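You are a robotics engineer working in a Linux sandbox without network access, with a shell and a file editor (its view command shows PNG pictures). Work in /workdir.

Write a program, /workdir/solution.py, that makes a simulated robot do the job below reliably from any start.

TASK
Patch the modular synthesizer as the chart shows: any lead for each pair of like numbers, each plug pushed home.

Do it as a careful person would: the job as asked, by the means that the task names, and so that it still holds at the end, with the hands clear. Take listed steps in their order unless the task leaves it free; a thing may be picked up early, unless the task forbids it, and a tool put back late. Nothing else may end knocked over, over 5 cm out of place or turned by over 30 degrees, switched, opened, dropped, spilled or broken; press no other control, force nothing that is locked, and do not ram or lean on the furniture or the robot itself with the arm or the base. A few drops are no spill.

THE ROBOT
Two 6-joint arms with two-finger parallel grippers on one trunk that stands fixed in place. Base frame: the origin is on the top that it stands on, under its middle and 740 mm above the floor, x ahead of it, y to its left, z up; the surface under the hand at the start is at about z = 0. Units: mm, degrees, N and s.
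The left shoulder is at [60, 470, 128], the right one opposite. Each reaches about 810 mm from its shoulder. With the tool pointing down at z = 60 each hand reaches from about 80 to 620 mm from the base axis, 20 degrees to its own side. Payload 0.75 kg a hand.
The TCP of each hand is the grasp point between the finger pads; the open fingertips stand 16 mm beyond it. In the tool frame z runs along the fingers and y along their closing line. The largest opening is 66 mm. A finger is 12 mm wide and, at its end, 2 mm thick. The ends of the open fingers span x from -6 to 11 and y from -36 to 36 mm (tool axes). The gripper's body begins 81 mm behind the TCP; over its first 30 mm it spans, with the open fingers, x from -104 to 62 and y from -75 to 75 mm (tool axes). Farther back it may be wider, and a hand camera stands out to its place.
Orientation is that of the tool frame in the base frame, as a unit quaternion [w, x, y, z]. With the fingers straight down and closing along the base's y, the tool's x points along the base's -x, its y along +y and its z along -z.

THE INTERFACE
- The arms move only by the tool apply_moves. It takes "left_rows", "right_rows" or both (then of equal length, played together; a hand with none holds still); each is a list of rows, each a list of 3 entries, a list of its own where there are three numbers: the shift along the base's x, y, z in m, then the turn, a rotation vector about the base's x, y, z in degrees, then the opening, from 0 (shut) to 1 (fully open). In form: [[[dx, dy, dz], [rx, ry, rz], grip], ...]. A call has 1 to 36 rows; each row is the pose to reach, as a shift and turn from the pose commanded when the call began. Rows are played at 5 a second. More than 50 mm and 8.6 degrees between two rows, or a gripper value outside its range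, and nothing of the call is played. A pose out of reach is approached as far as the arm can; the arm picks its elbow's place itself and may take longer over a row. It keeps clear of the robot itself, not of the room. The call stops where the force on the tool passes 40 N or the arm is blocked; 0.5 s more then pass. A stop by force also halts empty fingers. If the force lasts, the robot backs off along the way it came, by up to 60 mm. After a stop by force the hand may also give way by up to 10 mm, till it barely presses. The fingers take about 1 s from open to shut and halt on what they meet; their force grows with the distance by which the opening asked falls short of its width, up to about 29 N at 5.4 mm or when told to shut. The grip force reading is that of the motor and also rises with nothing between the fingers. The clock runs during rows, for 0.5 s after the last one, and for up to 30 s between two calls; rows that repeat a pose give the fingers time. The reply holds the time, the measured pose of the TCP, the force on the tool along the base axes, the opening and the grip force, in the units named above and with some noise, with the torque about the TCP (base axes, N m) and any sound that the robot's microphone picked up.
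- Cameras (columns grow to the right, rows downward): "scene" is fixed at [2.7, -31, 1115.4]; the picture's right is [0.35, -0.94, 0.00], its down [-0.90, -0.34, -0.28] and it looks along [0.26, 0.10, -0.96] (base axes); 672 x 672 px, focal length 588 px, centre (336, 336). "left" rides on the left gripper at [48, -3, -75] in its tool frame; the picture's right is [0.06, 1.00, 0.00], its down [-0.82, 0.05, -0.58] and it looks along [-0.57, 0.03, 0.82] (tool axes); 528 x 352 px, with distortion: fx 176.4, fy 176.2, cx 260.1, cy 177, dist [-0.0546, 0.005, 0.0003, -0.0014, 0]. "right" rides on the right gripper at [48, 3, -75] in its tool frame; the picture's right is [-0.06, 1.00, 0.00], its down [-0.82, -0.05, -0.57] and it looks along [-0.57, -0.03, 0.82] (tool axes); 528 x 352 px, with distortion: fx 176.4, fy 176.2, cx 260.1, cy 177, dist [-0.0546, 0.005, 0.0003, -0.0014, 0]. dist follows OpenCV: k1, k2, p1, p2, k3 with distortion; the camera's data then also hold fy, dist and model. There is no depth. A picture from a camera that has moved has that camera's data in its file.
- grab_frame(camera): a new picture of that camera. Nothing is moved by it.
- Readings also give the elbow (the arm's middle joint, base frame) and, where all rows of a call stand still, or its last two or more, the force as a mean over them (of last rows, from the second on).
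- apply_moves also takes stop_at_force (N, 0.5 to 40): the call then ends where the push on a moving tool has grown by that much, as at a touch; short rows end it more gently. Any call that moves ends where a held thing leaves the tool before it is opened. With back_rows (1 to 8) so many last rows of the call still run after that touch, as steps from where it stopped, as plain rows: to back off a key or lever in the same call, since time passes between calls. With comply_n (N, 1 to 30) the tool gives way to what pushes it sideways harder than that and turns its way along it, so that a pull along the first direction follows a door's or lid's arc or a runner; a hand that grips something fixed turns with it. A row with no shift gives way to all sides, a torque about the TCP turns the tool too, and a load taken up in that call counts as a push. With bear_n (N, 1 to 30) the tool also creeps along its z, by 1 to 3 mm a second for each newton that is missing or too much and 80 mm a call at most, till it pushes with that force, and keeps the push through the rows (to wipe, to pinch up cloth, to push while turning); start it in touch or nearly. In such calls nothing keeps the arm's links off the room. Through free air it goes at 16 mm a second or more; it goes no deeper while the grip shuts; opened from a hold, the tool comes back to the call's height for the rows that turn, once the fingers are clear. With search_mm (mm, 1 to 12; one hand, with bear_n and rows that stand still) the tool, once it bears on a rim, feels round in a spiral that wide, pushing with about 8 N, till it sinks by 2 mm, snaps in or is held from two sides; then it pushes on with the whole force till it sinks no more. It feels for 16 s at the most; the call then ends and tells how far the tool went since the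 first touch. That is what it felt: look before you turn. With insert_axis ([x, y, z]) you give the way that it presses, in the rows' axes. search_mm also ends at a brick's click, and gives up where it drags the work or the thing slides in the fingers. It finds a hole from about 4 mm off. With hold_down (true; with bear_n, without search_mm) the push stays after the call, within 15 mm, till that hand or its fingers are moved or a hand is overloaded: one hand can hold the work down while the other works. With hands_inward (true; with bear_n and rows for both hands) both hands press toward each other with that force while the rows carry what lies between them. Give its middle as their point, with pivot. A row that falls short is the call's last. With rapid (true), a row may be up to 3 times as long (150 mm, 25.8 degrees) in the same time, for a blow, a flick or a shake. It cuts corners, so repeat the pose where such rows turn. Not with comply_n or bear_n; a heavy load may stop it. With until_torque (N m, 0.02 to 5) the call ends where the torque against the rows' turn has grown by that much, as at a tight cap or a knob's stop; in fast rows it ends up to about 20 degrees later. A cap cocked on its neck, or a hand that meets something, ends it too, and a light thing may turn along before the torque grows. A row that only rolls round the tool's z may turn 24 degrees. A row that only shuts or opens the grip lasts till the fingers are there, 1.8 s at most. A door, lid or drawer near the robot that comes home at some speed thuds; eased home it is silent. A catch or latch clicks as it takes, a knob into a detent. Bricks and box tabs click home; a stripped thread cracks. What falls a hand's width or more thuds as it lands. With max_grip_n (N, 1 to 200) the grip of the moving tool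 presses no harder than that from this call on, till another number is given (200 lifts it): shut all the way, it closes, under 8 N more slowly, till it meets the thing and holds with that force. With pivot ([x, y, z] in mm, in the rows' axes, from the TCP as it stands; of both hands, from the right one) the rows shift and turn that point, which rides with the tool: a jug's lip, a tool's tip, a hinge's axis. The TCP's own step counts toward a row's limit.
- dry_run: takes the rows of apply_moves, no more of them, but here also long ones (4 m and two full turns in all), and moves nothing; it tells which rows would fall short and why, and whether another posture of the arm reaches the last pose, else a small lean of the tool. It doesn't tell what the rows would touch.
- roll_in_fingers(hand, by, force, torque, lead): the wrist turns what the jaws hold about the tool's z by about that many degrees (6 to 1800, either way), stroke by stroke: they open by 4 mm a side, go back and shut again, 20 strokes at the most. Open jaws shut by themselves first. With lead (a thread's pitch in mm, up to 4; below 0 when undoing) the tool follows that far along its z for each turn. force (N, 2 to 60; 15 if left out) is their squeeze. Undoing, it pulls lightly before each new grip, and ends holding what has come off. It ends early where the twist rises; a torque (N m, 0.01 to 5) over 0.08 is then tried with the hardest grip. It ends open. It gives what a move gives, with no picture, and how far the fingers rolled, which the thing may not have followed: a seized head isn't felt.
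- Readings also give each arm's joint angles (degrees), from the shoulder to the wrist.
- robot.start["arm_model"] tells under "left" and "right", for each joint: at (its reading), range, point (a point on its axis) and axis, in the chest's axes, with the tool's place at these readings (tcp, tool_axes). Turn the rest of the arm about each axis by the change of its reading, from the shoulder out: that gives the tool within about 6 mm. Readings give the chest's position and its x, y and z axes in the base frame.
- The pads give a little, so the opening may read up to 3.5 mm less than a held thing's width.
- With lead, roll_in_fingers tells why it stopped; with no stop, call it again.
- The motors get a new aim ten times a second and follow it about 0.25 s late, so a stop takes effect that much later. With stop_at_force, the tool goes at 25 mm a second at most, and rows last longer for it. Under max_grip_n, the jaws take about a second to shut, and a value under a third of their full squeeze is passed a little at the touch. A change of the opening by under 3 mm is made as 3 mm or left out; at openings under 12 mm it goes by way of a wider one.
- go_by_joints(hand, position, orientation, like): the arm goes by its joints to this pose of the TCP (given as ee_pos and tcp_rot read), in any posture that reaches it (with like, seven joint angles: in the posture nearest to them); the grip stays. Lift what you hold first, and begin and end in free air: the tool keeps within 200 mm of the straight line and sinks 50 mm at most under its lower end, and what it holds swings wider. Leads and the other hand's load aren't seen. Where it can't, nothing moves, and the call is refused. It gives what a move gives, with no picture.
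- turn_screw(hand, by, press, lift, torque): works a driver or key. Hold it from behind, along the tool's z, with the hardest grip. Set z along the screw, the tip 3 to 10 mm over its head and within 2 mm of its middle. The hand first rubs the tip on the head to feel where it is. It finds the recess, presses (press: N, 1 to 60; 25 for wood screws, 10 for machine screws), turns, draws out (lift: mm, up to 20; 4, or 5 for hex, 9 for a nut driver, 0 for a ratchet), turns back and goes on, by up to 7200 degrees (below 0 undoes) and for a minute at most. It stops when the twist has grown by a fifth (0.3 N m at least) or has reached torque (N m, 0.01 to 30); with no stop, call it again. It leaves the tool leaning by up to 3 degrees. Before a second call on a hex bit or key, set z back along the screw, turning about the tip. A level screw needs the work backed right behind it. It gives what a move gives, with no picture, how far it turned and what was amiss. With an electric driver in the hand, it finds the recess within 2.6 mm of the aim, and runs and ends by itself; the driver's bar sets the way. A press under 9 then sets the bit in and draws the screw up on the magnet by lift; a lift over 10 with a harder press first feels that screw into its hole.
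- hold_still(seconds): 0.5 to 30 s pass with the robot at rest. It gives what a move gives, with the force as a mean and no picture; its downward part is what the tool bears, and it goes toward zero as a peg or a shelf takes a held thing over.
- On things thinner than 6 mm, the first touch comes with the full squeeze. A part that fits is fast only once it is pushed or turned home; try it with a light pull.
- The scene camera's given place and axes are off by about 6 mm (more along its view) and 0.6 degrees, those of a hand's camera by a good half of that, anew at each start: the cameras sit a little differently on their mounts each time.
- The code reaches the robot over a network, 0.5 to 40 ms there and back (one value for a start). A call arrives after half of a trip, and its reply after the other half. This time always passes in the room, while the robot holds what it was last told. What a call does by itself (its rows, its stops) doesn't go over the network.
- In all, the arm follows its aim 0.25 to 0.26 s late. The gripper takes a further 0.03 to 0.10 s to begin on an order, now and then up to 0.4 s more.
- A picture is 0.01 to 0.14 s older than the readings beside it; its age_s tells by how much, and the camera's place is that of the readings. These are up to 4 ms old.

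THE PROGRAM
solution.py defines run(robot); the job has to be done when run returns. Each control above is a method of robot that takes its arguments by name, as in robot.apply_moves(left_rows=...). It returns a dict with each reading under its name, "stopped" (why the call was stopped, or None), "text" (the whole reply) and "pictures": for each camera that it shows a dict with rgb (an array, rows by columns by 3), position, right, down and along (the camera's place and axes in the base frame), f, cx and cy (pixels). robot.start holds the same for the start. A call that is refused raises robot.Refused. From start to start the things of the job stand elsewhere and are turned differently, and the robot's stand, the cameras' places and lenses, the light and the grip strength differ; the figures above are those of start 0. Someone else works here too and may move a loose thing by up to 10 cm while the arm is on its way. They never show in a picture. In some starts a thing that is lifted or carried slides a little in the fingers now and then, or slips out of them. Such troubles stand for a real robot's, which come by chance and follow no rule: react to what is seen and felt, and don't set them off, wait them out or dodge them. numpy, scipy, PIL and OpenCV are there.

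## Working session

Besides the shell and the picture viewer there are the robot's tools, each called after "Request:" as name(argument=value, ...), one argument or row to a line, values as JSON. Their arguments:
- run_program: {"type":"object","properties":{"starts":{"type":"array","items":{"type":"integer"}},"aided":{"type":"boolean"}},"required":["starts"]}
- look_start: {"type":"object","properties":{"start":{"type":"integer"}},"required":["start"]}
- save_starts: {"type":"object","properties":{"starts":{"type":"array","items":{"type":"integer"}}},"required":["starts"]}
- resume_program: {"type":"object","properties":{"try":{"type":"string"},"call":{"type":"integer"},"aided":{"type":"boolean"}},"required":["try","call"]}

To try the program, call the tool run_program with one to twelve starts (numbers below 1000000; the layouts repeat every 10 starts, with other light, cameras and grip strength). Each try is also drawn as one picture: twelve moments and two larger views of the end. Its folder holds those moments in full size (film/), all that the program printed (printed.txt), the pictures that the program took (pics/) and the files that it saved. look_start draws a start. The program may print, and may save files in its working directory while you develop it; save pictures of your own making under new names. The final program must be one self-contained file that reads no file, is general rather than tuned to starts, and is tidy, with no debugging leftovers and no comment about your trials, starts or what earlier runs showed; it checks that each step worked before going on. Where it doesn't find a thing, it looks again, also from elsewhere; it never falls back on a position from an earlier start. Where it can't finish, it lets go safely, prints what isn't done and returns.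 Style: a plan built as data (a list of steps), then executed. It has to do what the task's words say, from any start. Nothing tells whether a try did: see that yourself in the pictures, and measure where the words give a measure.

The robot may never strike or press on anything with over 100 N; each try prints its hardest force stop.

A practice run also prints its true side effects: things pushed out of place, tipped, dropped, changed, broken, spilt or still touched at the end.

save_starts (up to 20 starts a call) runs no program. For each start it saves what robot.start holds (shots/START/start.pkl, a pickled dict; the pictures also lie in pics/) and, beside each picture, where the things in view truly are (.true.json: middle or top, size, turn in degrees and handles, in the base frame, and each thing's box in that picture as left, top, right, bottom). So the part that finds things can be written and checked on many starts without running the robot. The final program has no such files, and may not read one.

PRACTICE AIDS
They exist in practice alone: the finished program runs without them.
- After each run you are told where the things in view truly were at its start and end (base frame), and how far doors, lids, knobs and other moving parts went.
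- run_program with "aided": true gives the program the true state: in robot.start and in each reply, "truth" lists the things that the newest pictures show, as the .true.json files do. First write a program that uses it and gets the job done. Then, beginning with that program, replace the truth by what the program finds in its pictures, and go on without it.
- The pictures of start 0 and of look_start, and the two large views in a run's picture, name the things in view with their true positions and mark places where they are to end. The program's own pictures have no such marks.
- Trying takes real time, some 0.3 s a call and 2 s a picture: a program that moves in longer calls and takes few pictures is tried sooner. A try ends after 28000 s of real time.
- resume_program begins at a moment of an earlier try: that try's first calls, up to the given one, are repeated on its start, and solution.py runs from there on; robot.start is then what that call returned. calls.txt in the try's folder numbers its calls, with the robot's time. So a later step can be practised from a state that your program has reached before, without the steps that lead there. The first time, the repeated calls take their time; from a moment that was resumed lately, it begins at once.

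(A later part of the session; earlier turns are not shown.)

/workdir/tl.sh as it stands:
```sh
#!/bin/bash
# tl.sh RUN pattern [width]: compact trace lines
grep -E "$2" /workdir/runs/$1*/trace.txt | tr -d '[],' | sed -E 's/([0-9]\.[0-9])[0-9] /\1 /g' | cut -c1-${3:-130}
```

```bash
cd /workdir && sed -n 1,420p src/70_job.py
```

```text
# ---------------------------------------------------------------- the job

FINGER_CORNERS = np.array([[-3.3, 0, 16], [8.7, 0, 16]])    # in the tool's frame
PICK_ALONG = -3.0                    # where on a lying plug the fingers come down
STANCES = [(-1, -38), (-1, -33), (-1, -18), (-1, 0), (1, 0), (1, 20)]    # heading toward cord or tip, and tilt
HOLD = np.array([2.7, 0, 7.0])       # the point of the tool that takes a hanging plug ...
HOLD_ALONG = -5.0                    # ... and the place on the plug that it takes
HOLD_TILT = 52.0                     # the tool's tilt when it holds a plug upright
INWARD = 60.0                        # how far the hands head toward each other when they share a lead
WELL_HELD = Plug(HOLD - HOLD_ALONG * spin(1, HOLD_TILT) @ UP, spin(1, HOLD_TILT) @ UP)
SWING_TIME = 1.05                    # of a hanging lead
HANG = 300.0                         # how far one plug hangs under the other

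# Stations for the left arm; the right arm has them mirrored.
PARK = (260, 300, 230, 0, 0)
HALF_WAY = (180, 85, 315, -48, 42)
FACE_TO_FACE = (230, 68, 220, -45, 50)
TABLE_VIEWS = [(160, 220, 160, -10, 0), (270, 300, 160, -10, 0), (360, 340, 160, -10, 10),
               (450, 380, 160, -10, 20), (520, 400, 150, -10, 25)]
SEARCH_VIEWS = [(290, 60, 165, 0, -10), (300, 20, 175, 0, 0), (240, 20, 180, 0, -5), (280, 130, 190, 0, -10)]
PANEL_VIEWS = [(70, 110, 70, 0, -25), (20, 60, 60, -30, 0), (0, 20, 90, -80, 5), (20, 40, 75, -50, 45),
               (20, 110, 75, -25, 45), (0, -40, 50, 0, 50), (0, 90, 100, -70, 30), (20, 120, 130, 0, 0),
               (20, 150, 90, 50, -30), (0, 150, 80, 90, -40), (0, 170, 140, 80, -20)]
CHART_VIEWS = [(350, 0, 255, 0, 65), (300, 40, 260, 0, 68), (380, -30, 250, -5, 65), (260, 0, 270, 0, 65)]


def mirrored(arm, view):
    x, y, z, heading, tilt = view
    return np.array([x, arm.sense * y, z, arm.sense * heading, tilt, 0.0])


def backed_off(station):
    return station + np.r_[20 * UP - 25 * level(station[3]), 0, 0, 0]


def holds_plug(arm):
    return 7 < arm.width < 11


def slant(plug):
    """The angle between a plug, given in the tool's frame, and the fingers."""
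    return np.degrees(np.arctan2(plug.axis[0], plug.axis[2]))


class Job:
    """What is known of the desk, and the things that the robot can do there."""

    def __init__(self, robot):
        self.robot = robot
        self.arms = {side: Arm(robot, side) for side in SIDES}
        self.panel = self.chart = None
        self.sightings, self.pairs, self.seated = [], [], set()
        self.held = {}          # for each arm, the plug that it holds upright, in the tool's frame
        self.tone = None        # of the lead in hand
        self.ways_up = {}       # for a hand that is down at the table, the stations that lead back
        self.views = [(arm, view) for view in TABLE_VIEWS for arm in self.arms.values()]

    def other(self, arm):
        return next(a for a in self.arms.values() if a is not arm)

    @property
    def table(self):
        return self.panel.p[2] - CASE_HEIGHT

    def off_things(self, points):
        return np.minimum(off_case(self.panel, points), off_chart(self.chart, points))

    def room_along(self, arm, stations):
        """The least room between the hand and the things on the desk, on its way through stations."""
        q = arm.route(stations)
        if q is None:
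            return -np.inf
        poses = arm.model.true_pose(q[1:])
        return self.off_things(poses.p[:, None] + HAND @ np.swapaxes(poses.axes, 1, 2)).min()

    # ------------------------------------------------------------ looking round

    def park(self, _=None):
        travel({arm: [mirrored(arm, PARK)] for arm in self.arms.values()})

    def sight_jacks(self, picture, found):
        """Add a sighting of the jacks, and fit the arms and the panel anew."""
        found = found and sharpen(picture, self.panel or level_fit(JACKS[found[0]], picture.on_level(found[1], 48)), *found)
        if not found:
            return False
        self.sightings.append((picture, *found))
        self.panel, misfits = adjust({side: arm.model for side, arm in self.arms.items()},
                                     self.panel or level_fit(JACKS[found[0]], picture.on_level(found[1], 48)), self.sightings)
        trace('calib', len(found[0]), misfits.max(), self.panel.p)    #DEV
        return True

    def get_bearings(self, side):
        """Find the synthesizer, and learn from views of its jacks where this hand truly is."""
        arm = self.arms[side]
        for view in SEARCH_VIEWS:
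            arm.go(mirrored(arm, view), rest=2)
            picture = arm.look()
            if self.sight_jacks(picture, find_jacks(picture, 48)):
                break
        else:
            raise Setback('the synthesizer is not to be seen')
        for view in PANEL_VIEWS:
            station = mirrored(arm, view)
            station[:3] = self.panel.out(station[:3])
            if arm.reaches(station):
                arm.go(station, rest=2)
                picture = arm.look()
                self.sight_jacks(picture, measure_jacks(picture, self.panel, 12))
        arm.go(mirrored(arm, PARK))

    def read_chart(self, _):
        for view, arm in itertools.product(CHART_VIEWS, self.arms.values()):
            arm.go(mirrored(arm, (290, 200, 240, 0, 15)), mirrored(arm, view), rest=2)
            picture = arm.look()
            arm.go(mirrored(arm, (290, 200, 240, 0, 15)), mirrored(arm, PARK))
            found = find_chart(picture, self.table)
            pairs = found and like_numbers(picture, *found)
            if pairs:
                self.chart = found[0]
                self.pairs = sorted(pairs, key=lambda p: (sum(k >= COLUMNS for k in p), abs(JACKS[p[0], 1] - JACKS[p[1], 1])))
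                snap(self, 'chart')    #DEV
                return
        raise Setback('the chart cannot be read')

    # ------------------------------------------------------------ fetching a lead

    def plugs_on_table(self, picture, least):
        plane = grid(np.arange(-60, 200, 2.0), np.arange(-200, 200, 2.0), self.table + RADIUS) + picture.frame.p * [1, 1, 0]
        plugs = []
        for plug in lying_plugs(picture, plane, least):
            line_of_sight = np.linspace(plug.centre, picture.frame.p, 40)
            if self.off_things(line_of_sight).min() > 2 and off_robot(plug.centre) > 0:
                plugs.append(plug)
        return plugs

    def stances(self, plug, height=0.0):
        """Stations for taking a lying plug, the best first: slanted, it can go into a jack as it is held."""
        for bank, (way, tilt) in itertools.product((0, -10, 10, -20, 20), STANCES):
            lowest = FINGER_CORNERS[np.argmin(FINGER_CORNERS @ attitude(0, tilt)[2])]
            place = np.r_[plug.at(PICK_ALONG)[:2], self.table + height + abs(bank) / 8]
            yield station_for(place, lowest, bearing(way * plug.axis), tilt, bank)

    def way_down(self, arm, station):
        """Stations from where the hand is, down to one near the table; None if there is no room or no reach."""
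        here, station = arm.station(), arm.station(pose_at(station))
        over = station - np.r_[30 * attitude(*station[3:])[:, 2], 0, 0, 0]
        if self.room_along(arm, [over, over, station]) < 5 or not arm.model.admits(pose_at(station)):
            return None
        turned = np.r_[here[:3], station[3], 0, 0]
        for way in ([over], [turned, np.r_[over[:2], 150, over[3:]], over], [turned, np.r_[here[:2], 80, over[3:]], over]):
            if self.room_along(arm, [here, *way, station]) > 5:
                return way + [station]
        return None

    def fetch(self):
        """Find a free lead and take one of its plugs."""
        for least in np.repeat([0.58, 0.35], len(self.views)):
            arm, view = self.views[0]
            arm.opening = FULL_OPENING
            travel({arm: [mirrored(arm, view)], self.other(arm): [mirrored(self.other(arm), PARK)]}, rest=2)
            picture = arm.look()
            plugs = self.plugs_on_table(picture, least)
            trace('plugs', *[np.r_[p.centre[:2], p.merit, clutter(picture, p)] for p in plugs])    #DEV
            for plug in sorted(plugs, key=lambda p: p.centre[0] / 300 - p.merit + 3 * clutter(picture, p)):
                if self.pick(arm, plug):
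                    return
            self.views.append(self.views.pop(0))
        raise Setback('no free lead is to be seen')

    def pick(self, arm, plug):
        """Look at a plug from close by and take it. Tells whether that worked."""
        def first_way():
            ways = (self.way_down(arm, station) for station in self.stances(plug))
            return next((way for way in ways if way and arm.may(*way)), None)

        way = first_way()
        if way is None:
            trace('pick', 'no way', plug.centre)    #DEV
            return False
        self.ways_up[arm] = way[-2::-1] + [arm.station()]
        arm.opening = FULL_OPENING
        arm.go(*way[:-1], rest=2)
        picture = arm.look()
        plug = fit_plug([picture], plug, UP, (1, 1, 100))
        trace('pick', plug.merit, plug.centre, clutter(picture, plug), way[-1][3:])    #DEV
        way = plug.merit > 0.3 and first_way()
        if way:
            self.ways_up[arm][:0] = way[-2::-1]
            arm.opening = 19
            down = [way[-1] + np.r_[z * UP, 0, 0, 0] for z in (14, 10, 7, 5, 3.5)]
            arm.go(*way[:-1], down[0], rest=3)
            for _ in range(3):
                trace('over', (arm.station()[:3] - way[-1][:3]) @ spin(2, way[-1][3]))    #DEV
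                if norm((arm.station() - down[0])[:2]) < 1.5:
                    break
                arm.go(down[0], rest=1)
            arm.go(*down[1:], rest=2)
            arm.feel_down(np.zeros(3), way[-1][2] - 3, min(arm.force[2], 3) + 3)
            trace('down', arm, (arm.station()[:3] - way[-1][:3]) @ spin(2, way[-1][3]))    #DEV
            plug.centre[2] += arm.pose.p[2] - way[-1][2]
            self.tone = plug.tone
            self.take_hold(arm, plug)
        self.rise(arm)
        return arm in self.held

    def rise(self, arm):
        """Lift a hand clear of the things on the desk: by the way that it came down, or else straight up."""
        here = arm.station()
        way = [s for s in self.ways_up.get(arm, [np.r_[here[:2], self.panel.p[2] + 130, here[3:]]]) if s[2] > here[2]]
        if way:
            arm.go(*way)
        self.ways_up.pop(arm, None)

    def take_hold(self, arm, plug):
        """Shut the fingers on a plug; they open again if they have missed it."""
        opening = arm.opening
        arm.grip(0)
        trace('shut', arm.width)    #DEV
        if holds_plug(arm):
            plug = plug.carried(arm.pose.inverse())
            self.held[arm] = Plug(plug.centre * [1, 0, 1], plug.axis * [1, 0, 1], plug.tone)
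        else:
            arm.grip(opening)

    def take_lead(self, number):
        """Have a lead by one of its plugs, and with neither end in a jack."""
        (arm, jack), _ = self.ends(number)
        if jack in self.seated:
            self.pull_out(arm, jack, self.come_over(number))
        elif not self.held:
            self.fetch()

    # ------------------------------------------------------------ a plug for each hand

    def hanging_place(self, arm):
        """Where this hand takes a hanging plug."""
        return np.array([165.0, -50.0 * arm.sense, self.panel.p[2] + 105])

    def aloft(self, arm):
        """The station from which the far plug of the lead in this hand hangs at the other hand's hanging place."""
        heading = -INWARD * arm.sense
        return station_for(self.hanging_place(self.other(arm)) + HANG * UP - 55 * level(heading), HOLD, heading, 35)

    def beside(self, arm, place, ahead, aside, above):
        """A station near a hanging plug."""
        heading = -INWARD * arm.sense
        return station_for(place + spin(2, heading) @ [ahead, aside * arm.sense, above], HOLD, heading, HOLD_TILT)

    def calm(self, arm, place):
        """Let the lead that hangs about there lean on a finger, which stops its swing."""
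        by = functools.partial(self.beside, arm, place)
        arm.go(by(-60, 0, 60), by(15, 0, 60), by(15, 55, 30), rest=4)
        arm.go(*[by(15, aside, 30) for aside in (48, *np.arange(42, 20, -2.4))], by(10, 0, 35), by(-45, 0, 70), rest=2)

    def watch(self, arm, near):
        """A view of the plug that hangs about there, as the mean over one swing; and how far it swings."""
        pictures = []
        for pause in (0, SWING_TIME / 3, SWING_TIME / 3):
            time.sleep(pause)
            pictures.append(arm.look())
        eye = pictures[0].frame.p
        seen = [plug for plug in (hanging_plug(picture, near, self.tone) for picture in pictures) if plug]
        note('hang', ([p.n for p in pictures], near, self.tone))    #DEV
        if not seen:
            raise Setback('no plug is seen hanging')
        places = eye + unit([plug.centre - eye for plug in seen]) * norm(near - eye)
        mean = Plug(places.mean(0), np.mean([plug.axis for plug in seen], axis=0), seen[0].tone)
        return (eye, mean), norm(places - mean.centre).max()

    def grasp_for(self, arm, plug):
        """The station for taking a hanging plug. A steep hand is banked, so that its bracket passes beside the cord."""
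        heading = -INWARD * arm.sense
        x, y, z = plug.axis @ spin(2, heading)
        tilt, bank = HOLD_TILT + np.degrees(np.arcsin(x)), np.degrees(np.arctan2(y, -z))
        tilt, bank = (np.clip(tilt, 47, 78), np.clip(bank, -8, 8)) if tilt > 42 else (max(tilt, 20), np.copysign(22, bank))
        return station_for(plug.at(HOLD_ALONG), HOLD, heading, tilt, bank)

    def take_hanging(self, arm):
        """Take the hanging plug so that it can be put in upright."""
        place = self.hanging_place(arm)
        for allowed in (3, 4, 6):
            self.calm(arm, place)
            front, swing = self.watch(arm, place)
            arm.go(self.beside(arm, place, -45, 70, 80), rest=2)
            side, other_swing = self.watch(arm, front[1].centre)
            plug, doubt = triangulate([front, side])
            trace('hangs', plug.centre - self.hanging_place(arm), np.degrees(plug.axis @ spin(2, -INWARD * arm.sense))[:2], swing, other_swing, doubt, truly(plug))    #DEV
            if doubt < 3 and norm(plug.centre - place) < 45:
                place = plug.centre
                if max(swing, other_swing) < allowed:
                    break
        else:
            raise Setback('the lead does not hang still')
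        grasp = self.grasp_for(arm, plug)
        arm.go(self.beside(arm, place, -45, 0, 20), grasp - np.r_[30 * level(grasp[3]), 0, 0, 0])
        arm.settle(grasp, 2.5)
        self.take_hold(arm, plug)
        if arm not in self.held:
            raise Setback('the fingers have missed the hanging plug')

    def take_other_end(self, _):
        """Let the lead hang from one hand, and take its far plug with the other."""
        if len(self.held) == 2:
            return
        first, = self.held
        second = self.other(first)
        second.opening = FULL_OPENING
        ready = self.beside(second, self.hanging_place(second), -110, 0, 60)
        if first.pose.p[2] < 400:
            travel({first: [mirrored(first, (290, 250, 380, -40, 10)), mirrored(first, (210, 160, 460, -55, 30)), self.aloft(first)],
                    second: [mirrored(second, PARK), mirrored(second, (230, 170, 230, -30, 15)), ready]})
        else:
            second.go(second.station() - np.r_[40 * level(ready[3]), 0, 0, 0], ready)
        self.take_hanging(second)
        snap(self, 'one')    #DEV
        travel({arm: [mirrored(arm, HALF_WAY)] for arm in self.held})

    def check_holds(self, _):
        """Let each hand look at the other's plug. One that sits badly is let hang, to be taken anew."""
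        travel({arm: [mirrored(arm, FACE_TO_FACE)] for arm in self.held}, rest=2)
        pictures = {arm: arm.look() for arm in self.held}
        for arm, was in list(self.held.items()):
            self.check_hold(arm, pictures[arm])
            note('face', (pictures[arm].n, pictures[self.other(arm)].n, self.held[arm].centre, self.held[arm].axis, self.tone))    #DEV
        for arm, plug in self.held.items():
            if not 44 < slant(plug) < 59:
                other = self.other(arm)
                travel({arm: [mirrored(arm, HALF_WAY), station_for(self.hanging_place(arm) + 30 * UP, HOLD, -INWARD * arm.sense, 65)],
                        other: [mirrored(other, HALF_WAY), self.aloft(other)]})
                arm.grip(FULL_OPENING)
                raise Setback('a plug sits badly in the fingers')
        snap(self, 'both')    #DEV

    def check_hold(self, arm, picture):
        """Measure anew how the plug sits in the fingers."""
        was, camera = self.held[arm], arm.model.camera()
        if not holds_plug(arm):
            raise Setback('a plug has slipped out')
        plug = fit_plug([picture.placed(camera)], was, unit(was.at(BODY) - camera.p), (100, 1, 100))
        trace('hold', plug.merit, plug.at(HOLD_ALONG) - HOLD, plug.centre - was.centre, slant(plug), plug.axis[1], arm.width, truly(plug.carried(arm.pose)))    #DEV
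        note('hold', (picture.n, was.centre, was.axis, plug.centre, plug.axis, self.tone))    #DEV
        self.held[arm] = plug

    # ------------------------------------------------------------ plugging in

    def ends(self, number):
        """The arm and the jack for each end of a pair, in the order of plugging in: back row and outer side first."""
        ends = zip(self.arms.values(), sorted(self.pairs[number], key=lambda k: -JACKS[k, 1]))
        return sorted(ends, key=lambda end: (end[1] >= COLUMNS, -end[0].sense * JACKS[end[1], 1]))

    def check_panel(self, _=None):
        """Look down on the jacks with both hands."""
        travel({arm: [np.r_[self.panel.out([-30, 100 * arm.sense, 150]), -15 * arm.sense, 15, 0]] for arm in self.arms.values()}, rest=2)
        for arm in self.arms.values():
            picture = arm.look()
            indices, pixels = measure_jacks(picture, self.panel, 6)
            trace('free', indices, (picture.on_level(pixels, self.panel.p[2]) - self.panel.out(JACKS[indices])).mean(0) if len(indices) else '')    #DEV

    def over_jack(self, arm, place, heading):
        """The station that holds this hand's plug upright with its tip at a place."""
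        plug = self.held.get(arm, WELL_HELD)
        return station_for(place, plug.at(TIP), heading, slant(plug), -np.degrees(np.clip(plug.axis[1], -0.04, 0.04)))

    def heading_for(self, arm, place, skew):
        """A heading that much askew to the rows, or as near to that as the arm reaches with its wrist well bent."""
        for tried in sorted(range(-19, 46, 4), key=lambda angle: abs(angle - skew)):
            heading = bearing(self.panel.axes[:, 0]) - tried * arm.sense
            q = arm.model.joints_for(pose_at([self.over_jack(arm, place + z * UP, heading) for z in (110, -25)]))
            if q[:, 4].min() > 25 and arm.model.margins(q).min() > 1:
                return heading
        raise Setback('a jack is out of reach')

    def come_over(self, number):
        """Bring one hand over the first jack of a pair, and the other to wait beside it. Returns the first's heading."""
        (a, j), (b, k) = self.ends(number)
        place = self.panel.out(JACKS[j])
        wait = self.panel.out([JACKS[k, 0] + 30, JACKS[j, 1] + b.sense * max(175, abs(JACKS[j, 1] - JACKS[k, 1])), 0])
        heading, aside = self.heading_for(a, place, 5), self.heading_for(b, wait, 21)
        trace('patch', j, k, bearing(self.panel.axes[:, 0]), heading, aside)    #DEV
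        travel({a: [self.over_jack(a, place + z * UP, heading) for z in (110, 50)],
                b: [self.over_jack(b, wait + z * UP, aside) for z in (110, 70)]})
        return heading

    def feel_for_jack(self, arm, place, heading):
        """Dip the plug at the likeliest spot, again and again, till its tip sinks in. Tells whether it did."""
        frame, tip = Frame(place, spin(2, heading)), self.held[arm].at(TIP)
        spots = grid(np.arange(-8, 8.1, 0.5), np.arange(-4, 4.1, 0.5))
        likeliest, untried = np.zeros(3), np.ones(spots.shape[:2])
        for _ in range(10):
            chance = untried * (1 + norm((spots - likeliest) / [3.0, 1.5, 1]) ** 2) ** -2.5
            aim = spots.reshape(-1, 3)[ndi.gaussian_filter(chance, 2).argmax()]
            arm.take_aim(tip, frame.out(aim), 3, 0.5)
            arm.lower(tip, max(frame.into(arm.pose.out(tip))[2] - 2.5, 1.8))
            arm.feel_down(tip, place[2] - 4.5, 6)
            landed = frame.into(arm.pose.out(tip))
            trace('peck', aim[:2], landed, arm.force)    #DEV
            note('peck', (None, place, heading, landed, arm.force))    #DEV
            if landed[2] < -3:
                return True
            # A tip that lands late is nearer to the camera than was thought.
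            sight = frame.into(arm.pose.out(arm.model.camera().p)) - landed
            likeliest[0] = np.clip(0.5 * (landed[2] + 0.5) * sight[0] / sight[2], -5, 5)
            untried *= 1 - 0.85 * np.exp(-(norm((spots - landed)[..., :2]) / 1.3) ** 4)
            arm.lower(tip, -8)
        return False

    def bear(self, arm, heading, forces, far_enough):
        """Push a plug down, or pull it up, with rising force and without canting it. Tells whether it snapped."""
        plug, sideways = self.held[arm], np.zeros(3)
        start = arm.pose.out(plug.at(TIP))
        for force in forces:
            upright = pose_at(self.over_jack(arm, arm.pose.out(plug.at(TIP)), heading))
            arm.press(upright, sideways - force * UP, plug.at(BODY))
            sideways += 0.5 * arm.force * [1, 1, 0]
            moved, snapped = arm.pose.out(plug.at(TIP)) - start, 'snap' in arm.reply.get('heard', '')
            trace('push', force, moved @ spin(2, heading), arm.station()[5], arm.force, arm.reply.get('heard'), truly(self.held[arm].carried(arm.pose), arm))    #DEV
            if snapped or abs(moved[2]) > far_enough or norm(moved[:2]) > 7:
                break
```

```bash
cd /workdir && sed -n 420,540p src/70_job.py; cat src/50_plugs.py src/60_room.py
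```

```text
                break
        arm.press(arm.pose, np.zeros(3), HOLD, rows=2)
        return snapped

    def take_standing(self, arm, place, heading, height):
        """Shut the fingers, that high over the panel, on a plug that stands in its jack."""
        grasp = station_for(place + height * UP, HOLD, heading, HOLD_TILT)
        arm.opening = 22
        arm.go(backed_off(grasp))
        arm.settle(grasp, 1.5)
        arm.grip(0)
        self.held[arm] = Plug(place + BODY * UP, -UP).carried(arm.pose.inverse())

    def let_go(self, arm):
        arm.grip(22)
        del self.held[arm]
        arm.go(backed_off(arm.station()), rest=1)

    def plug_in(self, arm, jack, heading):
        for _ in range(2):
            place = self.panel.out(JACKS[jack])
            arm.go(self.over_jack(arm, place + (12 if jack < COLUMNS else 9) * UP, heading), rest=2)
            picture = arm.look()
            self.check_hold(arm, picture)
            note('hover', (picture.n, jack, self.held[arm].centre, self.held[arm].axis))    #DEV
            indices, pixels = measure_jacks(picture, self.panel, 5, [jack])
            if len(indices):
                trace('jack', picture.on_level(pixels[0], place[2]) - place)    #DEV
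                place = picture.on_level(pixels[0], place[2])
            if self.feel_for_jack(arm, place, heading):
                break
        else:
            raise Setback('a plug does not find its jack')
        snapped = self.bear(arm, heading, (10, 19, 24, 28), 13)
        self.let_go(arm)
        picture = arm.look()
        note('seated', (picture.n, jack, self.tone))    #DEV
        plug = fit_plug([picture], Plug(place + 13 * UP, -UP), level(heading), (20, 20, 20))
        trace('seated', jack, snapped, plug.merit, plug.centre - place, truly(plug))    #DEV
        if not snapped:
            self.take_standing(arm, place, heading, 45)
            self.bear(arm, heading, (10, 19, 25, 30, 34), 20)
            self.let_go(arm)
        self.seated.add(jack)
        self.rise(arm)
        arm.opening = FULL_OPENING
        arm.go(mirrored(arm, (250, 170, 230, 0, 15)), mirrored(arm, PARK))

    def pull_out(self, arm, jack, heading):
        place = self.panel.out(JACKS[jack])
        self.take_standing(arm, place, heading, BODY - HOLD_ALONG + 2)
        self.bear(arm, heading, (-8, -15, -22, -28, -33), 14)
        if not holds_plug(arm) or arm.pose.out(self.held[arm].at(TIP))[2] < place[2] - 2:
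            self.let_go(arm)
            raise Setback('a plug does not come out')
        self.seated.remove(jack)
        arm.go(self.over_jack(arm, place + 110 * UP, heading))

    def plug_first(self, number):
        (arm, jack), _ = self.ends(number)
        self.plug_in(arm, jack, self.come_over(number))
        snap(self, 'half')    #DEV

    def plug_second(self, number):
        _, (arm, jack) = self.ends(number)
        place = self.panel.out(JACKS[jack])
        heading = self.heading_for(arm, place, 5)
        arm.go(self.over_jack(arm, place + 60 * UP, heading))
        self.plug_in(arm, jack, heading)
        scene(self)    #DEV
        snap(self, 'done')    #DEV

    # ------------------------------------------------------------ after a setback

    def recover(self):
        """Find out what the hands still hold, and lift them clear."""
        for arm in self.arms.values():
            arm.grip(0 if arm in self.held and holds_plug(arm) else max(arm.width, 22))
            if not holds_plug(arm):
                self.held.pop(arm, None)
            self.rise(arm)


# ---------------------------------------------------------------- the plan

Step = collections.namedtuple('Step', 'action subject restart')    # restart: the step to go back to after a setback
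PATCHING = (Job.take_lead, Job.take_other_end, Job.check_holds, Job.check_panel, Job.plug_first, Job.plug_second)
TRIES = 8


def make_plan():
    survey = [(Job.park, None), (Job.get_bearings, 'left'), (Job.get_bearings, 'right'), (Job.read_chart, None)]
    plan = [Step(action, subject, n) for n, (action, subject) in enumerate(survey)]
    for number in range(COLUMNS):
        plan += [Step(action, number, len(plan)) for action in PATCHING]
    return plan


def execute(job, plan, n=0):
    setbacks = collections.Counter()
    while n < len(plan):
        step = plan[n]
        try:
            if not (step.action in PATCHING and job.seated.issuperset(job.pairs[step.subject])):
                step.action(job, step.subject)
            n += 1
        except (Setback, job.robot.Refused) as trouble:
            trace('SETBACK', step.action.__name__, step.subject, trouble)    #DEV
            scene(job)    #DEV
            setbacks[step.restart] += 1
            if setbacks[step.restart] == TRIES or sum(setbacks.values()) > _T.get('patience', 99):
                raise
            job.recover()
            snap(job, 'recovered')    #DEV
            n = step.restart


# ---------------------------------------------------------------- seeing plugs

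# A plug is measured from the middle of its body: along it toward the tip, and across it.
BODY, RADIUS, TIP, RELIEF = 13.0, 5.0, 27.0, -23.0
ON_PLUG = [[(s, t) for s in (-10, 0, 10)] for t in (0, -3.2, 3.2)] + [[(-17, 0), (-22, 0), (-28, 0)]]
OFF_PLUG = ([[(s, t) for s in (-9, 0, 9)] for t in (-8, 8)]
            + [[(-20, -6.2), (-20, 6.2), (-30, -5.5), (-30, 5.5)], [(18, -4), (18, 4), (20, 0), (25, 0), (31, 0)]])
PATTERN = np.concatenate(ON_PLUG + OFF_PLUG)
PARTS = np.cumsum([len(part) for part in ON_PLUG + OFF_PLUG])
TONE_WEIGHTS = np.float32([[1, 1, 1], [0.06, 1, 1]])    # tones are compared with their lightness, and nearly without


class Plug:
    """Where a plug is, which way it points, its colour, and how plainly it was seen."""

    def __init__(self, centre, axis, tone=None, merit=0.0):
        self.centre, self.axis, self.tone, self.merit = np.array(centre, float), unit(axis), tone, merit

    def at(self, along):
        return self.centre + self.axis * along

    def carried(self, frame):
        return Plug(frame.out(self.centre), frame.axes @ self.axis, self.tone, self.merit)


def in_sight(picture, points):
    """Whether points are in the picture and not behind the fingers."""
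    eye = picture.tool.into(picture.frame.p)
    sight = picture.tool.into(points) - eye
    crossing = eye + sight * (7 - eye[0]) / np.minimum(sight[..., :1], -1e-3)
    return picture.shows(points, 4) & ((crossing[..., 2] > 23) | (np.abs(crossing[..., 1]) < picture.width / 2 - 1))


def likeness(picture, centres, axes):
    """How much the picture looks like a plug at each of those places, and the tone that it would have."""
    across = unit(np.cross(axes, centres - picture.frame.p))
    points = centres[:, None] + axes[..., None, :] * PATTERN[:, :1] + across[:, None] * PATTERN[:, 1:]
    seen = picture.sample(points, picture.tones)
    tone = seen[:, :PARTS[2]].mean(1)
    apart = np.sqrt(np.moveaxis((seen - tone[:, None]) ** 2 @ TONE_WEIGHTS.T, 2, 0))
    contrast = np.median(apart[..., PARTS[3]:], axis=2, keepdims=True)
    same = np.exp(-((apart + 0.02) / (0.7 * contrast + 1e-3)) ** 3)
    middle, one, other, tail, left, right, neck, ahead = (part.mean(2) for part in np.split(same, PARTS[:-1], axis=2))
    merit = middle * one * other * (0.3 + 0.7 * tail) * (1 - 0.7 * left) * (1 - 0.7 * right) * (1 - neck) * (1 - ahead)
    return merit.max(0) * picture.shows(points).all(1), tone


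def spot_plugs(picture, plane, axes, least=0.45):
    """Plugs whose middles lie on a plane (a grid of points 2 mm apart), pointing along one of the axes."""
    image = picture.sample(plane, cv2.blur(picture.rgb, (3, 3)))
    odd = (norm(tone_of(image) - tone_of(cv2.medianBlur(image, 21))) > 0.09) & in_sight(picture, plane)
    odd &= np.cumsum(odd).reshape(odd.shape) < 30000
    if not odd.any():
        return []
    merits = np.zeros(odd.shape + (len(axes),), np.float32)
    merits[odd] = np.array([likeness(picture, plane[odd], axis)[0] for axis in axes]).T
    best = merits.max(2)
    tops = (best == ndi.maximum_filter(best, 7)) & (best > least)
    if not tops.any():
        return []
    centres, axes = plane[tops], axes[merits[tops].argmax(1)]
    merit, tone = likeness(picture, centres, axes)
    return sorted(map(Plug, centres, axes, tone, merit), key=lambda plug: -plug.merit)


def rim(picture, centre, axis):
    """Points of a plug's outline as that camera sees it, and the way outward at each."""
    sight = centre - picture.frame.p
    across = unit(np.cross(axis, sight))
    points, outward = [], []
    for sign in (-1, 1):
        for along, radius in [(s, RADIUS) for s in (-10, -6, -2, 2, 6, 10)] + [(-18, 3.1), (-21, 2.8)]:
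            points.append(centre + axis * along + across * sign * radius)
            outward.append(across * sign)
        for end, t in ((1, 2.6), (1, 3.6), (-1, 4.2)):
            view = unit(sight + axis * end * BODY) @ axis
            bulge = np.sqrt((RADIUS ** 2 - t ** 2) * view ** 2 / (1 - view ** 2))
            points.append(centre + axis * end * (BODY + bulge) + across * sign * t)
            outward.append(axis * end)
    return np.array(points), np.array(outward)


def fit_plug(pictures, plug, fixed=(0, 0, 0), straightness=(1.0, 1.0, 1.0)):
    """The plug, moved till its outline fits the pictures, but not along the fixed direction; weights tie its axis."""
    steps = np.arange(-3, 3.01, 0.2)
    x = np.zeros(6)
    for reach in (2.5, 1.5, 1.0):
        edges = []
        for picture in pictures:
            centre, axis = plug.centre + x[:3], unit(plug.axis + x[3:])
            points, outward = rim(picture, centre, axis)
            seen = picture.sample(points[:, None] + outward[:, None] * steps[:, None], picture.tones, cv2.INTER_CUBIC)
            apart = norm(seen - likeness(picture, centre[None], axis)[1])
            slope = ndi.gaussian_filter1d(apart, 1.5, axis=1, order=1).clip(0) ** 3 * np.exp(-(steps / reach) ** 4)
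            shift = (slope @ steps) / (slope.sum(1) + 1e-12)
            strength = np.cbrt(slope.sum(1))
            edges.append((unit(points + outward * shift[:, None] - picture.frame.p),
                          np.minimum(strength / (np.median(strength) + 1e-9), 1)))

        def residuals(y):
            parts = [0.02 * y[:3], [10 * y[:3] @ fixed], y[3:] * straightness]
            for picture, (rays, weights) in zip(pictures, edges):
                points, outward = rim(picture, plug.centre + y[:3], unit(plug.axis + y[3:]))
                parts.append(((unit(points - picture.frame.p) - rays) * outward).sum(1) * picture.lens[0, 0] * weights)
            return np.concatenate(parts)

        x = least_squares(residuals, x, loss='soft_l1', f_scale=0.3, x_scale=[1] * 3 + [0.05] * 3, ftol=1e-3).x
    centre, axis = plug.centre + x[:3], unit(plug.axis + x[3:])
    merits, tones = zip(*[likeness(picture, centre[None], axis) for picture in pictures])
    return Plug(centre, axis, tones[-1][0], float(np.mean(merits)))


def lying_plugs(picture, plane, least):
    """The plugs that lie level on a plane, the plainest first."""
    spotted = spot_plugs(picture, plane, level(np.arange(0, 360, 12.0)), 0.6 * least)[:14]
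    plugs = [fit_plug([picture], plug, UP, (1, 1, 100)) for plug in spotted]
    plugs = [p for p in plugs if p.merit > least and in_sight(picture, np.array([p.at(TIP), p.at(RELIEF)])).all()]
    return sorted(plugs, key=lambda plug: -plug.merit)


def hanging_plug(picture, near, tone):
    """The plug of about that tone which hangs near a place; or None."""
    eye = picture.frame.p
    ahead = unit((near - eye) * [1, 1, 0])
    across = np.cross(UP, ahead)
    axes = unit(np.tan(np.radians(np.arange(-42, 43, 7)))[:, None] * across - UP)
    upright = grid(np.arange(-46, 46, 2.0), np.arange(-46, 46, 2.0)) @ np.array([UP, across, ahead])
    spotted = [plug for scale in 1.13 ** np.arange(-2, 3)
               for plug in spot_plugs(picture, eye + scale * (near - eye) + upright, axes, 0.1)]

    def worth(plug):
        astray = norm(np.cross(unit(plug.centre - eye), near - eye))
        return plug.merit * np.exp(-(norm((plug.tone - tone)[1:]) / (0.4 + 0.5 * norm(tone[1:]))) ** 2 - (astray / 50) ** 2)

    plugs = [fit_plug([picture], plug, straightness=(8, 8, 8)) for plug in sorted(spotted, key=worth)[-4:]]
    best = max(plugs, key=worth, default=None)
    trace('hanging', *([worth(best), best.merit, best.centre - near] if best else []))    #DEV
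    return best if best and worth(best) > 0.2 else None


def triangulate(views):
    """A hanging plug from views (camera's place, plug) that tell neither its distance nor its lean along the line of sight.

    Also returns how far the views disagree.
    """
    eyes = np.array([eye for eye, _ in views])
    rays = unit([plug.centre - eye for eye, plug in views])
    across = np.eye(3) - rays[:, None] * rays[..., None]
    centre = np.linalg.solve(across.sum(0), np.einsum('nij,nj->i', across, eyes))
    normals = unit(np.cross(rays, [plug.axis for _, plug in views]))
    lean = np.linalg.solve(normals[:, :2].T @ normals[:, :2] + 0.005 * np.eye(2), normals[:, :2].T @ normals[:, 2])
    return Plug(centre, np.r_[lean, -1], views[-1][1].tone), norm(np.cross(rays, centre - eyes)).max()


def clutter(picture, plug):
    """How much of the room that the fingers need on both sides of a lying plug is taken up by other things."""
    frame = Frame(plug.centre, spin(2, bearing(plug.axis)))
    ground = np.median(picture.sample(frame.out(grid(np.arange(-30, 31, 3.0), np.arange(-30, 31, 3.0))), picture.tones), axis=(0, 1))
    room = picture.sample(frame.out(grid(np.arange(-10, 12.0), np.r_[-13:-7.0, 8:14.0])), picture.tones)
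    return float((norm((room - ground)[..., 1:]) > 0.17).mean())


# ---------------------------------------------------------------- keeping clear

def box_points(low, high):
    """Points all over the faces of a box."""
    spans = [np.linspace(a, b, int((b - a) / 18) + 2) for a, b in zip(low, high)]
    points = np.array(list(itertools.product(*spans)))
    return points[((points == low) | (points == high)).any(1)]


# Fingers, rails, motor and the two camera brackets, in the tool's frame.
HAND = np.vstack([box_points((-4, -16, -2), (9, 16, 10)), box_points((-9, -38, -30), (12, 38, -20)),
                  box_points((-14, -62, -65), (14, 62, -45)), box_points((-30, -75, -115), (30, 75, -78)),
                  box_points((-35, -35, -235), (35, 35, -115)), box_points((-104, -26, -135), (-30, 26, -90)),
                  box_points((30, -15, -95), (63, 15, -62))])


def off_case(panel, points):
    """How far points are, at least, from the synthesizer with its knobs."""
    x, y, z = np.moveaxis(panel.into(points), -1, 0)
    return np.max([x - CASE_BACK, CASE_FRONT - x, np.abs(y) - CASE_HALF_WIDTH, z - np.where(x > 45, 18, 4)], axis=0)


def off_chart(chart, points):
    """How far points are, at least, from the chart with its stand."""
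    x, y, z = np.moveaxis(chart.into(points), -1, 0)
    return np.max([x - CHART_LENGTH, np.abs(y) - CHART_HALF_WIDTH, z], axis=0)


def off_robot(points):
    """How far points of the table are from the feet of the robot's pole and arms."""
    x, y = points[..., 0], np.abs(points[..., 1])
    return np.minimum(np.hypot(x, y) - 60, np.maximum(x - 165, 360 - y))
```

```bash
cd /workdir && grep -n nosnap dev/*.py | head -3; ./tl.sh 037_start31 '^(push|seated|settle|patch|peck)' 150 | grep -n -B22 -A6 'False' | head -60
```

```text
77-peck 0.0 0.0 0.2 0.3 -4.6 0.2 2.3 6.3
78-push 10 -0.6 -0.0 -5.3 0.9 -0.2 -1.5 14.3 None T gre -11 1 -1 z60 tilt 3/1
79-push 19 -0.2 0.1 -12.3 0.4 1.3 -3.1 20.9 snap T gre -11 1 1 z55 tilt 1/1
80-seated 17 True 0.5 0.0 0.0 12.6 T gre -11 1 -2 z55 tilt 1/0
81-settle 0.9 -0.7 -1.05
82-patch 13 16 -15.7 -20.7 5.29
83-peck 0.0 0.0 1.2 -0.3 -0.6 -1.4 6.4 7.6
84-peck -0.5 0.0 -0.2 0.0 -5.3 -0.6 3.4 4.2
85-push 10 -0.1 0.1 -3.9 0.3 0.6 -2.5 10.1 None 
86-push 19 -0.0 0.3 -8.7 0.3 -0.1 -1.5 18.2 snap 
87-seated 13 True 0.7 0.0 -0.0 12.3 
88-peck 0.0 0.0 1.5 -0.4 -4.3 -0.8 -0.2 7.5
89-push 10 0.0 0.0 -4.5 -0.1 1.6 6.0 11.6 None 
90-push 19 -0.4 0.2 -10.1 -0.1 0.4 1.0 19.0 snap 
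91-seated 16 True 0.7 -0.0 -0.1 12.6 
92-settle -1.3 0.9 0.24
93-patch 10 14 -15.7 -20.7 5.29
94-peck 0.0 0.0 1.1 0.4 -4.8 0.1 0.7 4.0
95-push 10 -1.7 0.3 -3.2 -0.0 1.0 -1.3 8.6 None T blu -10 1 -2 z61 tilt 4/1
96-push 19 -1.5 0.4 -3.5 -1.0 3.5 -4.2 17.3 None T blu -10 0 -1 z61 tilt 5/0
97-push 24 -1.8 0.5 -3.9 -0.8 5.3 -1.6 20.0 None T blu -10 0 -1 z61 tilt 5/0
98-push 28 -1.6 0.5 -4.2 -0.8 2.0 0.2 25.2 None T blu -10 0 -1 z61 tilt 4/0
99:seated 10 False 0.1 0.1 0.4 13.3 T blu -10 1 4 z61 tilt 4/0
100-settle 1.7 -1.0 -1.03
101-settle 1.7 0.9 -0.07
102-settle 0.7 0.5 -0.16
103-push 10 -0.0 0.2 -0.0 0.1 0.8 0.2 9.1 None T blu -10 1 4 z61 tilt 4/0
104-push 19 0.0 0.4 0.0 0.0 2.0 -0.1 17.7 None T blu -10 1 4 z61 tilt 4/0
105-push 25 0.1 0.6 0.0 0.1 1.8 -2.8 24.6 None T blu -11 1 4 z61 tilt 4/0
```

```bash
cd /workdir && ./tl.sh 037_start31 '^(push|seated|settle|patch|peck|hold|jack)' 150 | grep -A22 'patch 10 14' | head -30; echo; for r in 38 37; do ./tl.sh 037_start$r '^(push|seated|settle|patch|peck|hold|jack)' 150 | grep -B8 -A9 'False' | head -24; echo; done
```

```text
patch 10 14 -15.7 -20.7 5.29
hold 0.4 -3.8 0.1 4.5 0.1 0.2 0.0 51.8 0.0 8.7 T blu -10 1 -1 z76 tilt 2/0
jack -0.2 0.3 0.0
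peck 0.0 0.0 1.1 0.4 -4.8 0.1 0.7 4.0
push 10 -1.7 0.3 -3.2 -0.0 1.0 -1.3 8.6 None T blu -10 1 -2 z61 tilt 4/1
push 19 -1.5 0.4 -3.5 -1.0 3.5 -4.2 17.3 None T blu -10 0 -1 z61 tilt 5/0
push 24 -1.8 0.5 -3.9 -0.8 5.3 -1.6 20.0 None T blu -10 0 -1 z61 tilt 5/0
push 28 -1.6 0.5 -4.2 -0.8 2.0 0.2 25.2 None T blu -10 0 -1 z61 tilt 4/0
seated 10 False 0.1 0.1 0.4 13.3 T blu -10 1 4 z61 tilt 4/0
settle 1.7 -1.0 -1.03
settle 1.7 0.9 -0.07
settle 0.7 0.5 -0.16
push 10 -0.0 0.2 -0.0 0.1 0.8 0.2 9.1 None T blu -10 1 4 z61 tilt 4/0
push 19 0.0 0.4 0.0 0.0 2.0 -0.1 17.7 None T blu -10 1 4 z61 tilt 4/0
push 25 0.1 0.6 0.0 0.1 1.8 -2.8 24.6 None T blu -11 1 4 z61 tilt 4/0
push 30 0.3 1.3 -0.6 -0.0 2.4 -1.8 27.1 None T blu -11 0 4 z60 tilt 4/0
push 34 0.3 1.4 -1.3 0.0 3.4 -2.6 28.2 None T blu -11 0 5 z60 tilt 4/0
hold 0.5 0.3 0.1 -0.1 0.1 -0.1 0.0 52.0 -0.0 9.1 T blu -10 1 -2 z79 tilt 0/0
jack 0.1 0.4 0.0
peck 0.0 0.0 -0.1 -0.2 -4.7 -1.7 -4.6 4.8
push 10 -0.0 -0.2 -4.8 -0.8 0.4 3.1 12.6 None T blu -10 1 -1 z60 tilt 1/1
push 19 -0.1 -0.1 -9.2 -0.5 -0.1 -1.8 20.4 snap T blu -10 0 -2 z55 tilt 0/1
seated 14 True 0.6 0.0 0.0 13.1 T blu -10 1 -2 z55 tilt 1/0

patch 3 4 -8.2 -13.2 12.80
hold 0.6 -4.4 -0.0 4.0 0.7 -0.0 0.2 51.6 0.0 8.8 T red 2 1 -1 z77 tilt 2/0
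jack 0.0 -0.1 0.0
peck 0.0 0.0 0.8 0.6 -4.6 0.8 0.1 4.1
push 10 -1.6 -0.3 -3.9 0.1 2.1 -3.4 7.7 None T red 2 1 0 z58 tilt 4/1
push 19 -1.1 -0.2 -5.7 0.0 1.1 -1.7 19.5 None T red 1 0 0 z56 tilt 3/0
push 24 -1.0 -0.3 -5.9 -0.0 -0.2 1.2 26.3 None T red 1 1 0 z56 tilt 3/0
push 28 -0.9 -0.4 -6.5 -0.0 -0.7 0.9 30.9 None T red 2 1 0 z56 tilt 3/0
seated 3 False 0.7 0.1 0.4 13.2 T red 2 0 3 z56 tilt 3/0
settle -0.8 -1.6 0.9
settle -0.0 0.5 -0.69
push 10 0.0 -0.0 -0.0 -0.1 -0.4 -1.4 8.8 None T red 2 1 3 z56 tilt 3/0
push 19 -0.0 -0.1 -0.2 -0.0 0.3 0.2 16.5 None T red 2 1 2 z55 tilt 3/0
push 25 -0.1 -0.1 -0.3 -0.0 0.6 -0.6 22.9 None T red 2 1 3 z55 tilt 3/0
push 30 -0.1 -0.3 -0.4 -0.2 1.5 -1.9 27.3 None T red 2 1 3 z55 tilt 3/0
push 34 0.2 -0.4 -1.3 0.0 2.7 -1.5 28.9 None T red 2 1 3 z54 tilt 3/0
hold 0.5 2.1 0.4 -0.5 1.0 0.0 0.3 52.0 0.0 8.8 T red 5 0 -1 z77 tilt 3/0
jack -0.0 0.1 0.0

seated 9 True 0.0 0.0 -0.2 11.7 
hold 0.2 -4.4 0.2 -1.4 -0.5 0.1 -0.2 51.9 -0.0 9.1 
jack 0.5 -0.4 0.0
peck 0.0 0.0 0.1 -0.6 -5.0 -2.0 -2.5 8.2
push 10 -0.1 -0.0 -3.9 2.4 -0.8 -3.5 13.5 None 
push 19 -0.5 -0.3 -4.6 2.2 -1.3 2.8 23.6 None 
push 24 -0.6 -0.4 -4.9 2.1 -1.1 -0.9 31.4 None 
push 28 -0.6 -0.5 -5.0 2.1 -0.9 3.7 32.3 None 
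seated 15 False 0.3 0.0 -0.7 16.1 
settle 1.8 0.8 5.45
settle -0.7 -0.0 0.21
push 10 0.0 -0.1 -0.1 -0.0 -0.5 1.5 9.8 None 
push 19 0.2 -0.3 -1.0 0.1 -0.3 2.2 20.5 None 
push 25 0.1 -0.3 -1.2 0.1 -1.8 6.5 27.0 None 
push 30 0.0 0.0 -1.5 0.2 -0.8 -1.0 31.6 None 
push 34 -2.1 1.1 -6.9 0.7 0.6 -5.7 35.3 snap 
settle 0.2 -0.4 -1.03
```

```bash
cd /workdir && cat dev/dv.py; ls runs/037_start31; cat runs/037_start31/printed.txt | head; grep -n 'seated 10' -B6 runs/037_start31/trace.txt | cut -c1-220
```

```text
import glob, pickle, sys, os
for _f in ['src/05_dev.py']+sorted(glob.glob('src/[1-9]*.py')): exec(compile(open(_f).read(),_f,'exec'))
np.set_printoptions(precision=2,suppress=True,linewidth=200)
def load(run):
    run=glob.glob(f'runs/{run}*')[0]
    L=pickle.load(open(f'{run}/log.pkl','rb')); out=[]
    for n,d in enumerate(L['pics']):
        p=Picture.__new__(Picture); p.__dict__.update(d); p.rgb=cv2.imdecode(d['rgb'],1); p.frame=Frame(d['p'],d['axes']); p.tool=Frame(*d['tool']); p.n=n; out.append(p)
    return out,L['notes']
def save(f,im): cv2.imwrite(f,im[...,::-1] if im.ndim==3 else im)
def tile(ims,cols,f='v/m.png',labels=None):
    h=max(i.shape[0] for i in ims); w=max(i.shape[1] for i in ims)
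    W=np.zeros((h*((len(ims)+cols-1)//cols),w*min(cols,len(ims)),3),np.uint8)
    for k,i in enumerate(ims):
        i=np.ascontiguousarray(i if i.ndim==3 else np.dstack([i]*3))
        if labels is not None: cv2.putText(i,str(labels[k]),(3,14),0,.45,(0,255,255),1)
        W[h*(k//cols):h*(k//cols)+i.shape[0],w*(k%cols):w*(k%cols)+i.shape[1]]=i
    save(f,W)
def zoom(im,s): return cv2.resize(im,None,fx=s,fy=s,interpolation=cv2.INTER_CUBIC if s>1 else cv2.INTER_AREA)
def upright(p,J,w=22,lo=-8,hi=62,st=.14):
    d=unit((J-p.frame.p)*[1,1,0]); s=np.cross(d,UP)
    zs=np.arange(hi,lo,-st); xs=np.arange(-w,w,st)
    im=p.sample(J+zs[:,None,None]*UP+xs[None,:,None]*s,how=cv2.INTER_CUBIC)
    im=np.ascontiguousarray((255*(im/255.)**.55).astype(np.uint8))
    for z in range(0,hi,5): cv2.line(im,(0,int((hi-z)/st)),(8 if z%10 else 16,int((hi-z)/st)),(255,0,0))
    return im
def snapshot(N,call=None):
    class J: pass
    j=J(); j.arms={'left':'left','right':'right'}
    s=[s for s in N['snap'] if call is None or s[0]<=call][-1]
    j.__dict__.update(_unpack(s[2],j)[0]); j.models=_unpack(s[2],j)[1]; return j
def marked(p,pts,crop=(60,210,185,335),s=4):
    im=zoom(p.rgb[crop[0]:crop[1],crop[2]:crop[3]],s)
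    for group,col in zip(pts,[(0,255,255),(255,255,0),(255,0,255),(0,255,0)]):
        for uv in p.pixel(np.array(group).reshape(-1,3)): cv2.circle(im,tuple(np.round(((uv-[crop[2],crop[0]])+.5)*s-.5).astype(int).tolist()),1,col,-1)
    return im[::-1,::-1]
if __name__=='__main__':
    os.path.exists("v/m.png") and os.remove("v/m.png")
    P,N=load(sys.argv[1]); mode,cols,sc=sys.argv[2],int(sys.argv[3]),float(sys.argv[4]); ids=[]
    for a in sys.argv[5:]:
        if a[0].isalpha(): ids+=[p.n for p in P if p.who==a]
        elif '-' in a: x,y=a.split('-'); ids+=list(range(int(x),min(int(y)+1,len(P))))
        else: ids.append(int(a))
    crop={'f':np.s_[:,:],'h':np.s_[:230,70:450],'c':np.s_[60:210,185:335]}[mode]
    tile([zoom(P[i].rgb[crop][::-1,::-1],sc) for i in ids],cols,labels=[f'{i} {P[i].side[0]} {P[i].who}' for i in ids])
calls.txt
film
film.png
log.pkl
pics
printed.txt
solution.py
trace.txt
1308-  #820 play left t=948.1 at [263.1, 147.2, 75.0, -20.6, 51.6, -0.8] F [2.03, 0.23, 25.26] w 8.7 [-0.41, 2.76, 1.8, 1.65, -1.15, 0.31]
1309-push 28 [-1.64, 0.53, -4.23] -0.80 [2.03, 0.23, 25.26] None T blu [-10, 0, -1] z61 tilt 4/0
1310-  #821 play left t=949.0 at [262.8, 146.9, 74.7, -21.0, 51.2, -0.8] F [1.4, -2.5, -0.3] w 8.7 [0.19, 0.16, -0.02, -0.21, 0.58, 0.6]
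1311-  #822 play left t=950.0 at [261.0, 146.3, 72.8, -21.3, 50.6, -0.9] F [0.8, -1.8, -2.6] w 21.7 [-0.0, -0.04, 0.01, -0.6, 0.62, 0.6]
1312-  #823 play left t=950.9 at [234.7, 156.3, 91.3, -21.6, 50.0, -0.8] F [1.5, -3.2, -2.6] w 21.7 [-0.17, -0.41, 0.19, -0.59, 0.24, 0.24]
1313-  #824 pic 175 left plug_in
1314:seated 10 False 0.14 [0.17, 0.45, 13.38] T blu [-10, 1, 4] z61 tilt 4/0
```

```bash
cd /workdir && for r in 32 36 37 39; do echo == $r; ./tl.sh 037_start$r '^(SNAP|SETBACK|hangs|END)' 110 | grep -B6 -A5 -m1 'hang still'; done
```

```text
== 32
SNAP 54 chart
hangs 8.5 2.7 -0.4 2.6 0.5 37.4 30.2 0.3 
hangs 9.1 5.7 -3.0 3.8 1.2 42.1 33.1 0.1 
hangs 9.2 10.5 -7.0 1.8 0.4 38.7 28.0 0.0 
SETBACK take_other_end 0 the lead does not hang still
SNAP 97 recovered
hangs 9.6 11.4 -6.2 1.8 1.3 41.1 35.6 0.2 
hangs 8.2 10.3 -8.2 2.0 0.8 40.8 32.3 0.6 
hangs 35.5 3.6 -8.5 19.0 -6.8 4.7 28.4 4.4 
SETBACK take_other_end 0 the lead does not hang still
== 36
SNAP 315 both
SNAP 364 half
SNAP 387 done
hangs 11.8 47.3 -29.8 -22.3 -11.9 29.2 35.5 0.2 
hangs 9.4 49.1 -31.1 -26.8 -12.1 24.6 30.3 0.7 
hangs 5.3 4.3 -2.0 4.3 2.2 40.7 28.8 0.4 
SETBACK take_other_end 2 the lead does not hang still
SNAP 447 recovered
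hangs 5.2 8.7 -6.7 3.8 0.8 36.2 29.3 0.3 
hangs 12.4 41.8 -26.0 6.6 2.4 0.0 12.7 4.0 
hangs 2.0 -19.4 11.4 -26.7 -14.0 15.9 32.0 0.6 
SETBACK take_other_end 2 the lead does not hang still
== 37
hangs -23.7 -38.1 -18.7 3.8 -8.9 0.0 0.0 1.4 
SETBACK take_other_end 6 the fingers have missed the hanging plug
SNAP 617 recovered
hangs 15.3 -76.8 -42.5 9.9 -5.3 20.0 35.5 0.1 
hangs 8.4 -7.9 -2.2 4.1 -1.3 40.1 31.2 0.5 
hangs 6.0 -4.9 -0.8 2.4 -1.1 27.2 23.4 0.0 
SETBACK take_other_end 6 the lead does not hang still
SNAP 648 recovered
hangs 0.7 -55.9 -30.3 9.9 -6.3 17.8 28.6 2.0 
hangs 7.4 -4.2 0.8 1.5 -0.9 39.9 31.7 0.9 
hangs 7.3 -9.4 -4.3 0.9 -1.3 23.2 20.9 0.1 
SETBACK take_other_end 6 the lead does not hang still
== 39
SNAP 435 both
SNAP 469 half
SNAP 507 done
hangs 10.9 -10.3 5.0 -0.5 -1.7 19.4 3.7 0.0 
hangs 20.4 -27.4 0.2 4.2 -1.3 49.4 28.7 5.3 
hangs 23.4 4.3 14.8 1.0 1.1 17.1 13.6 2.1 
SETBACK take_other_end 5 the lead does not hang still
SNAP 552 recovered
hangs 12.6 -15.5 -0.3 1.9 -1.5 26.5 19.6 0.3 
hangs 31.5 -118.3 -85.2 14.5 -6.0 4.6 0.0 2.3 
hangs 42.6 -154.1 -89.8 18.7 -7.3 0.0 14.6 0.6 
SETBACK take_other_end 5 the lead does not hang still
```

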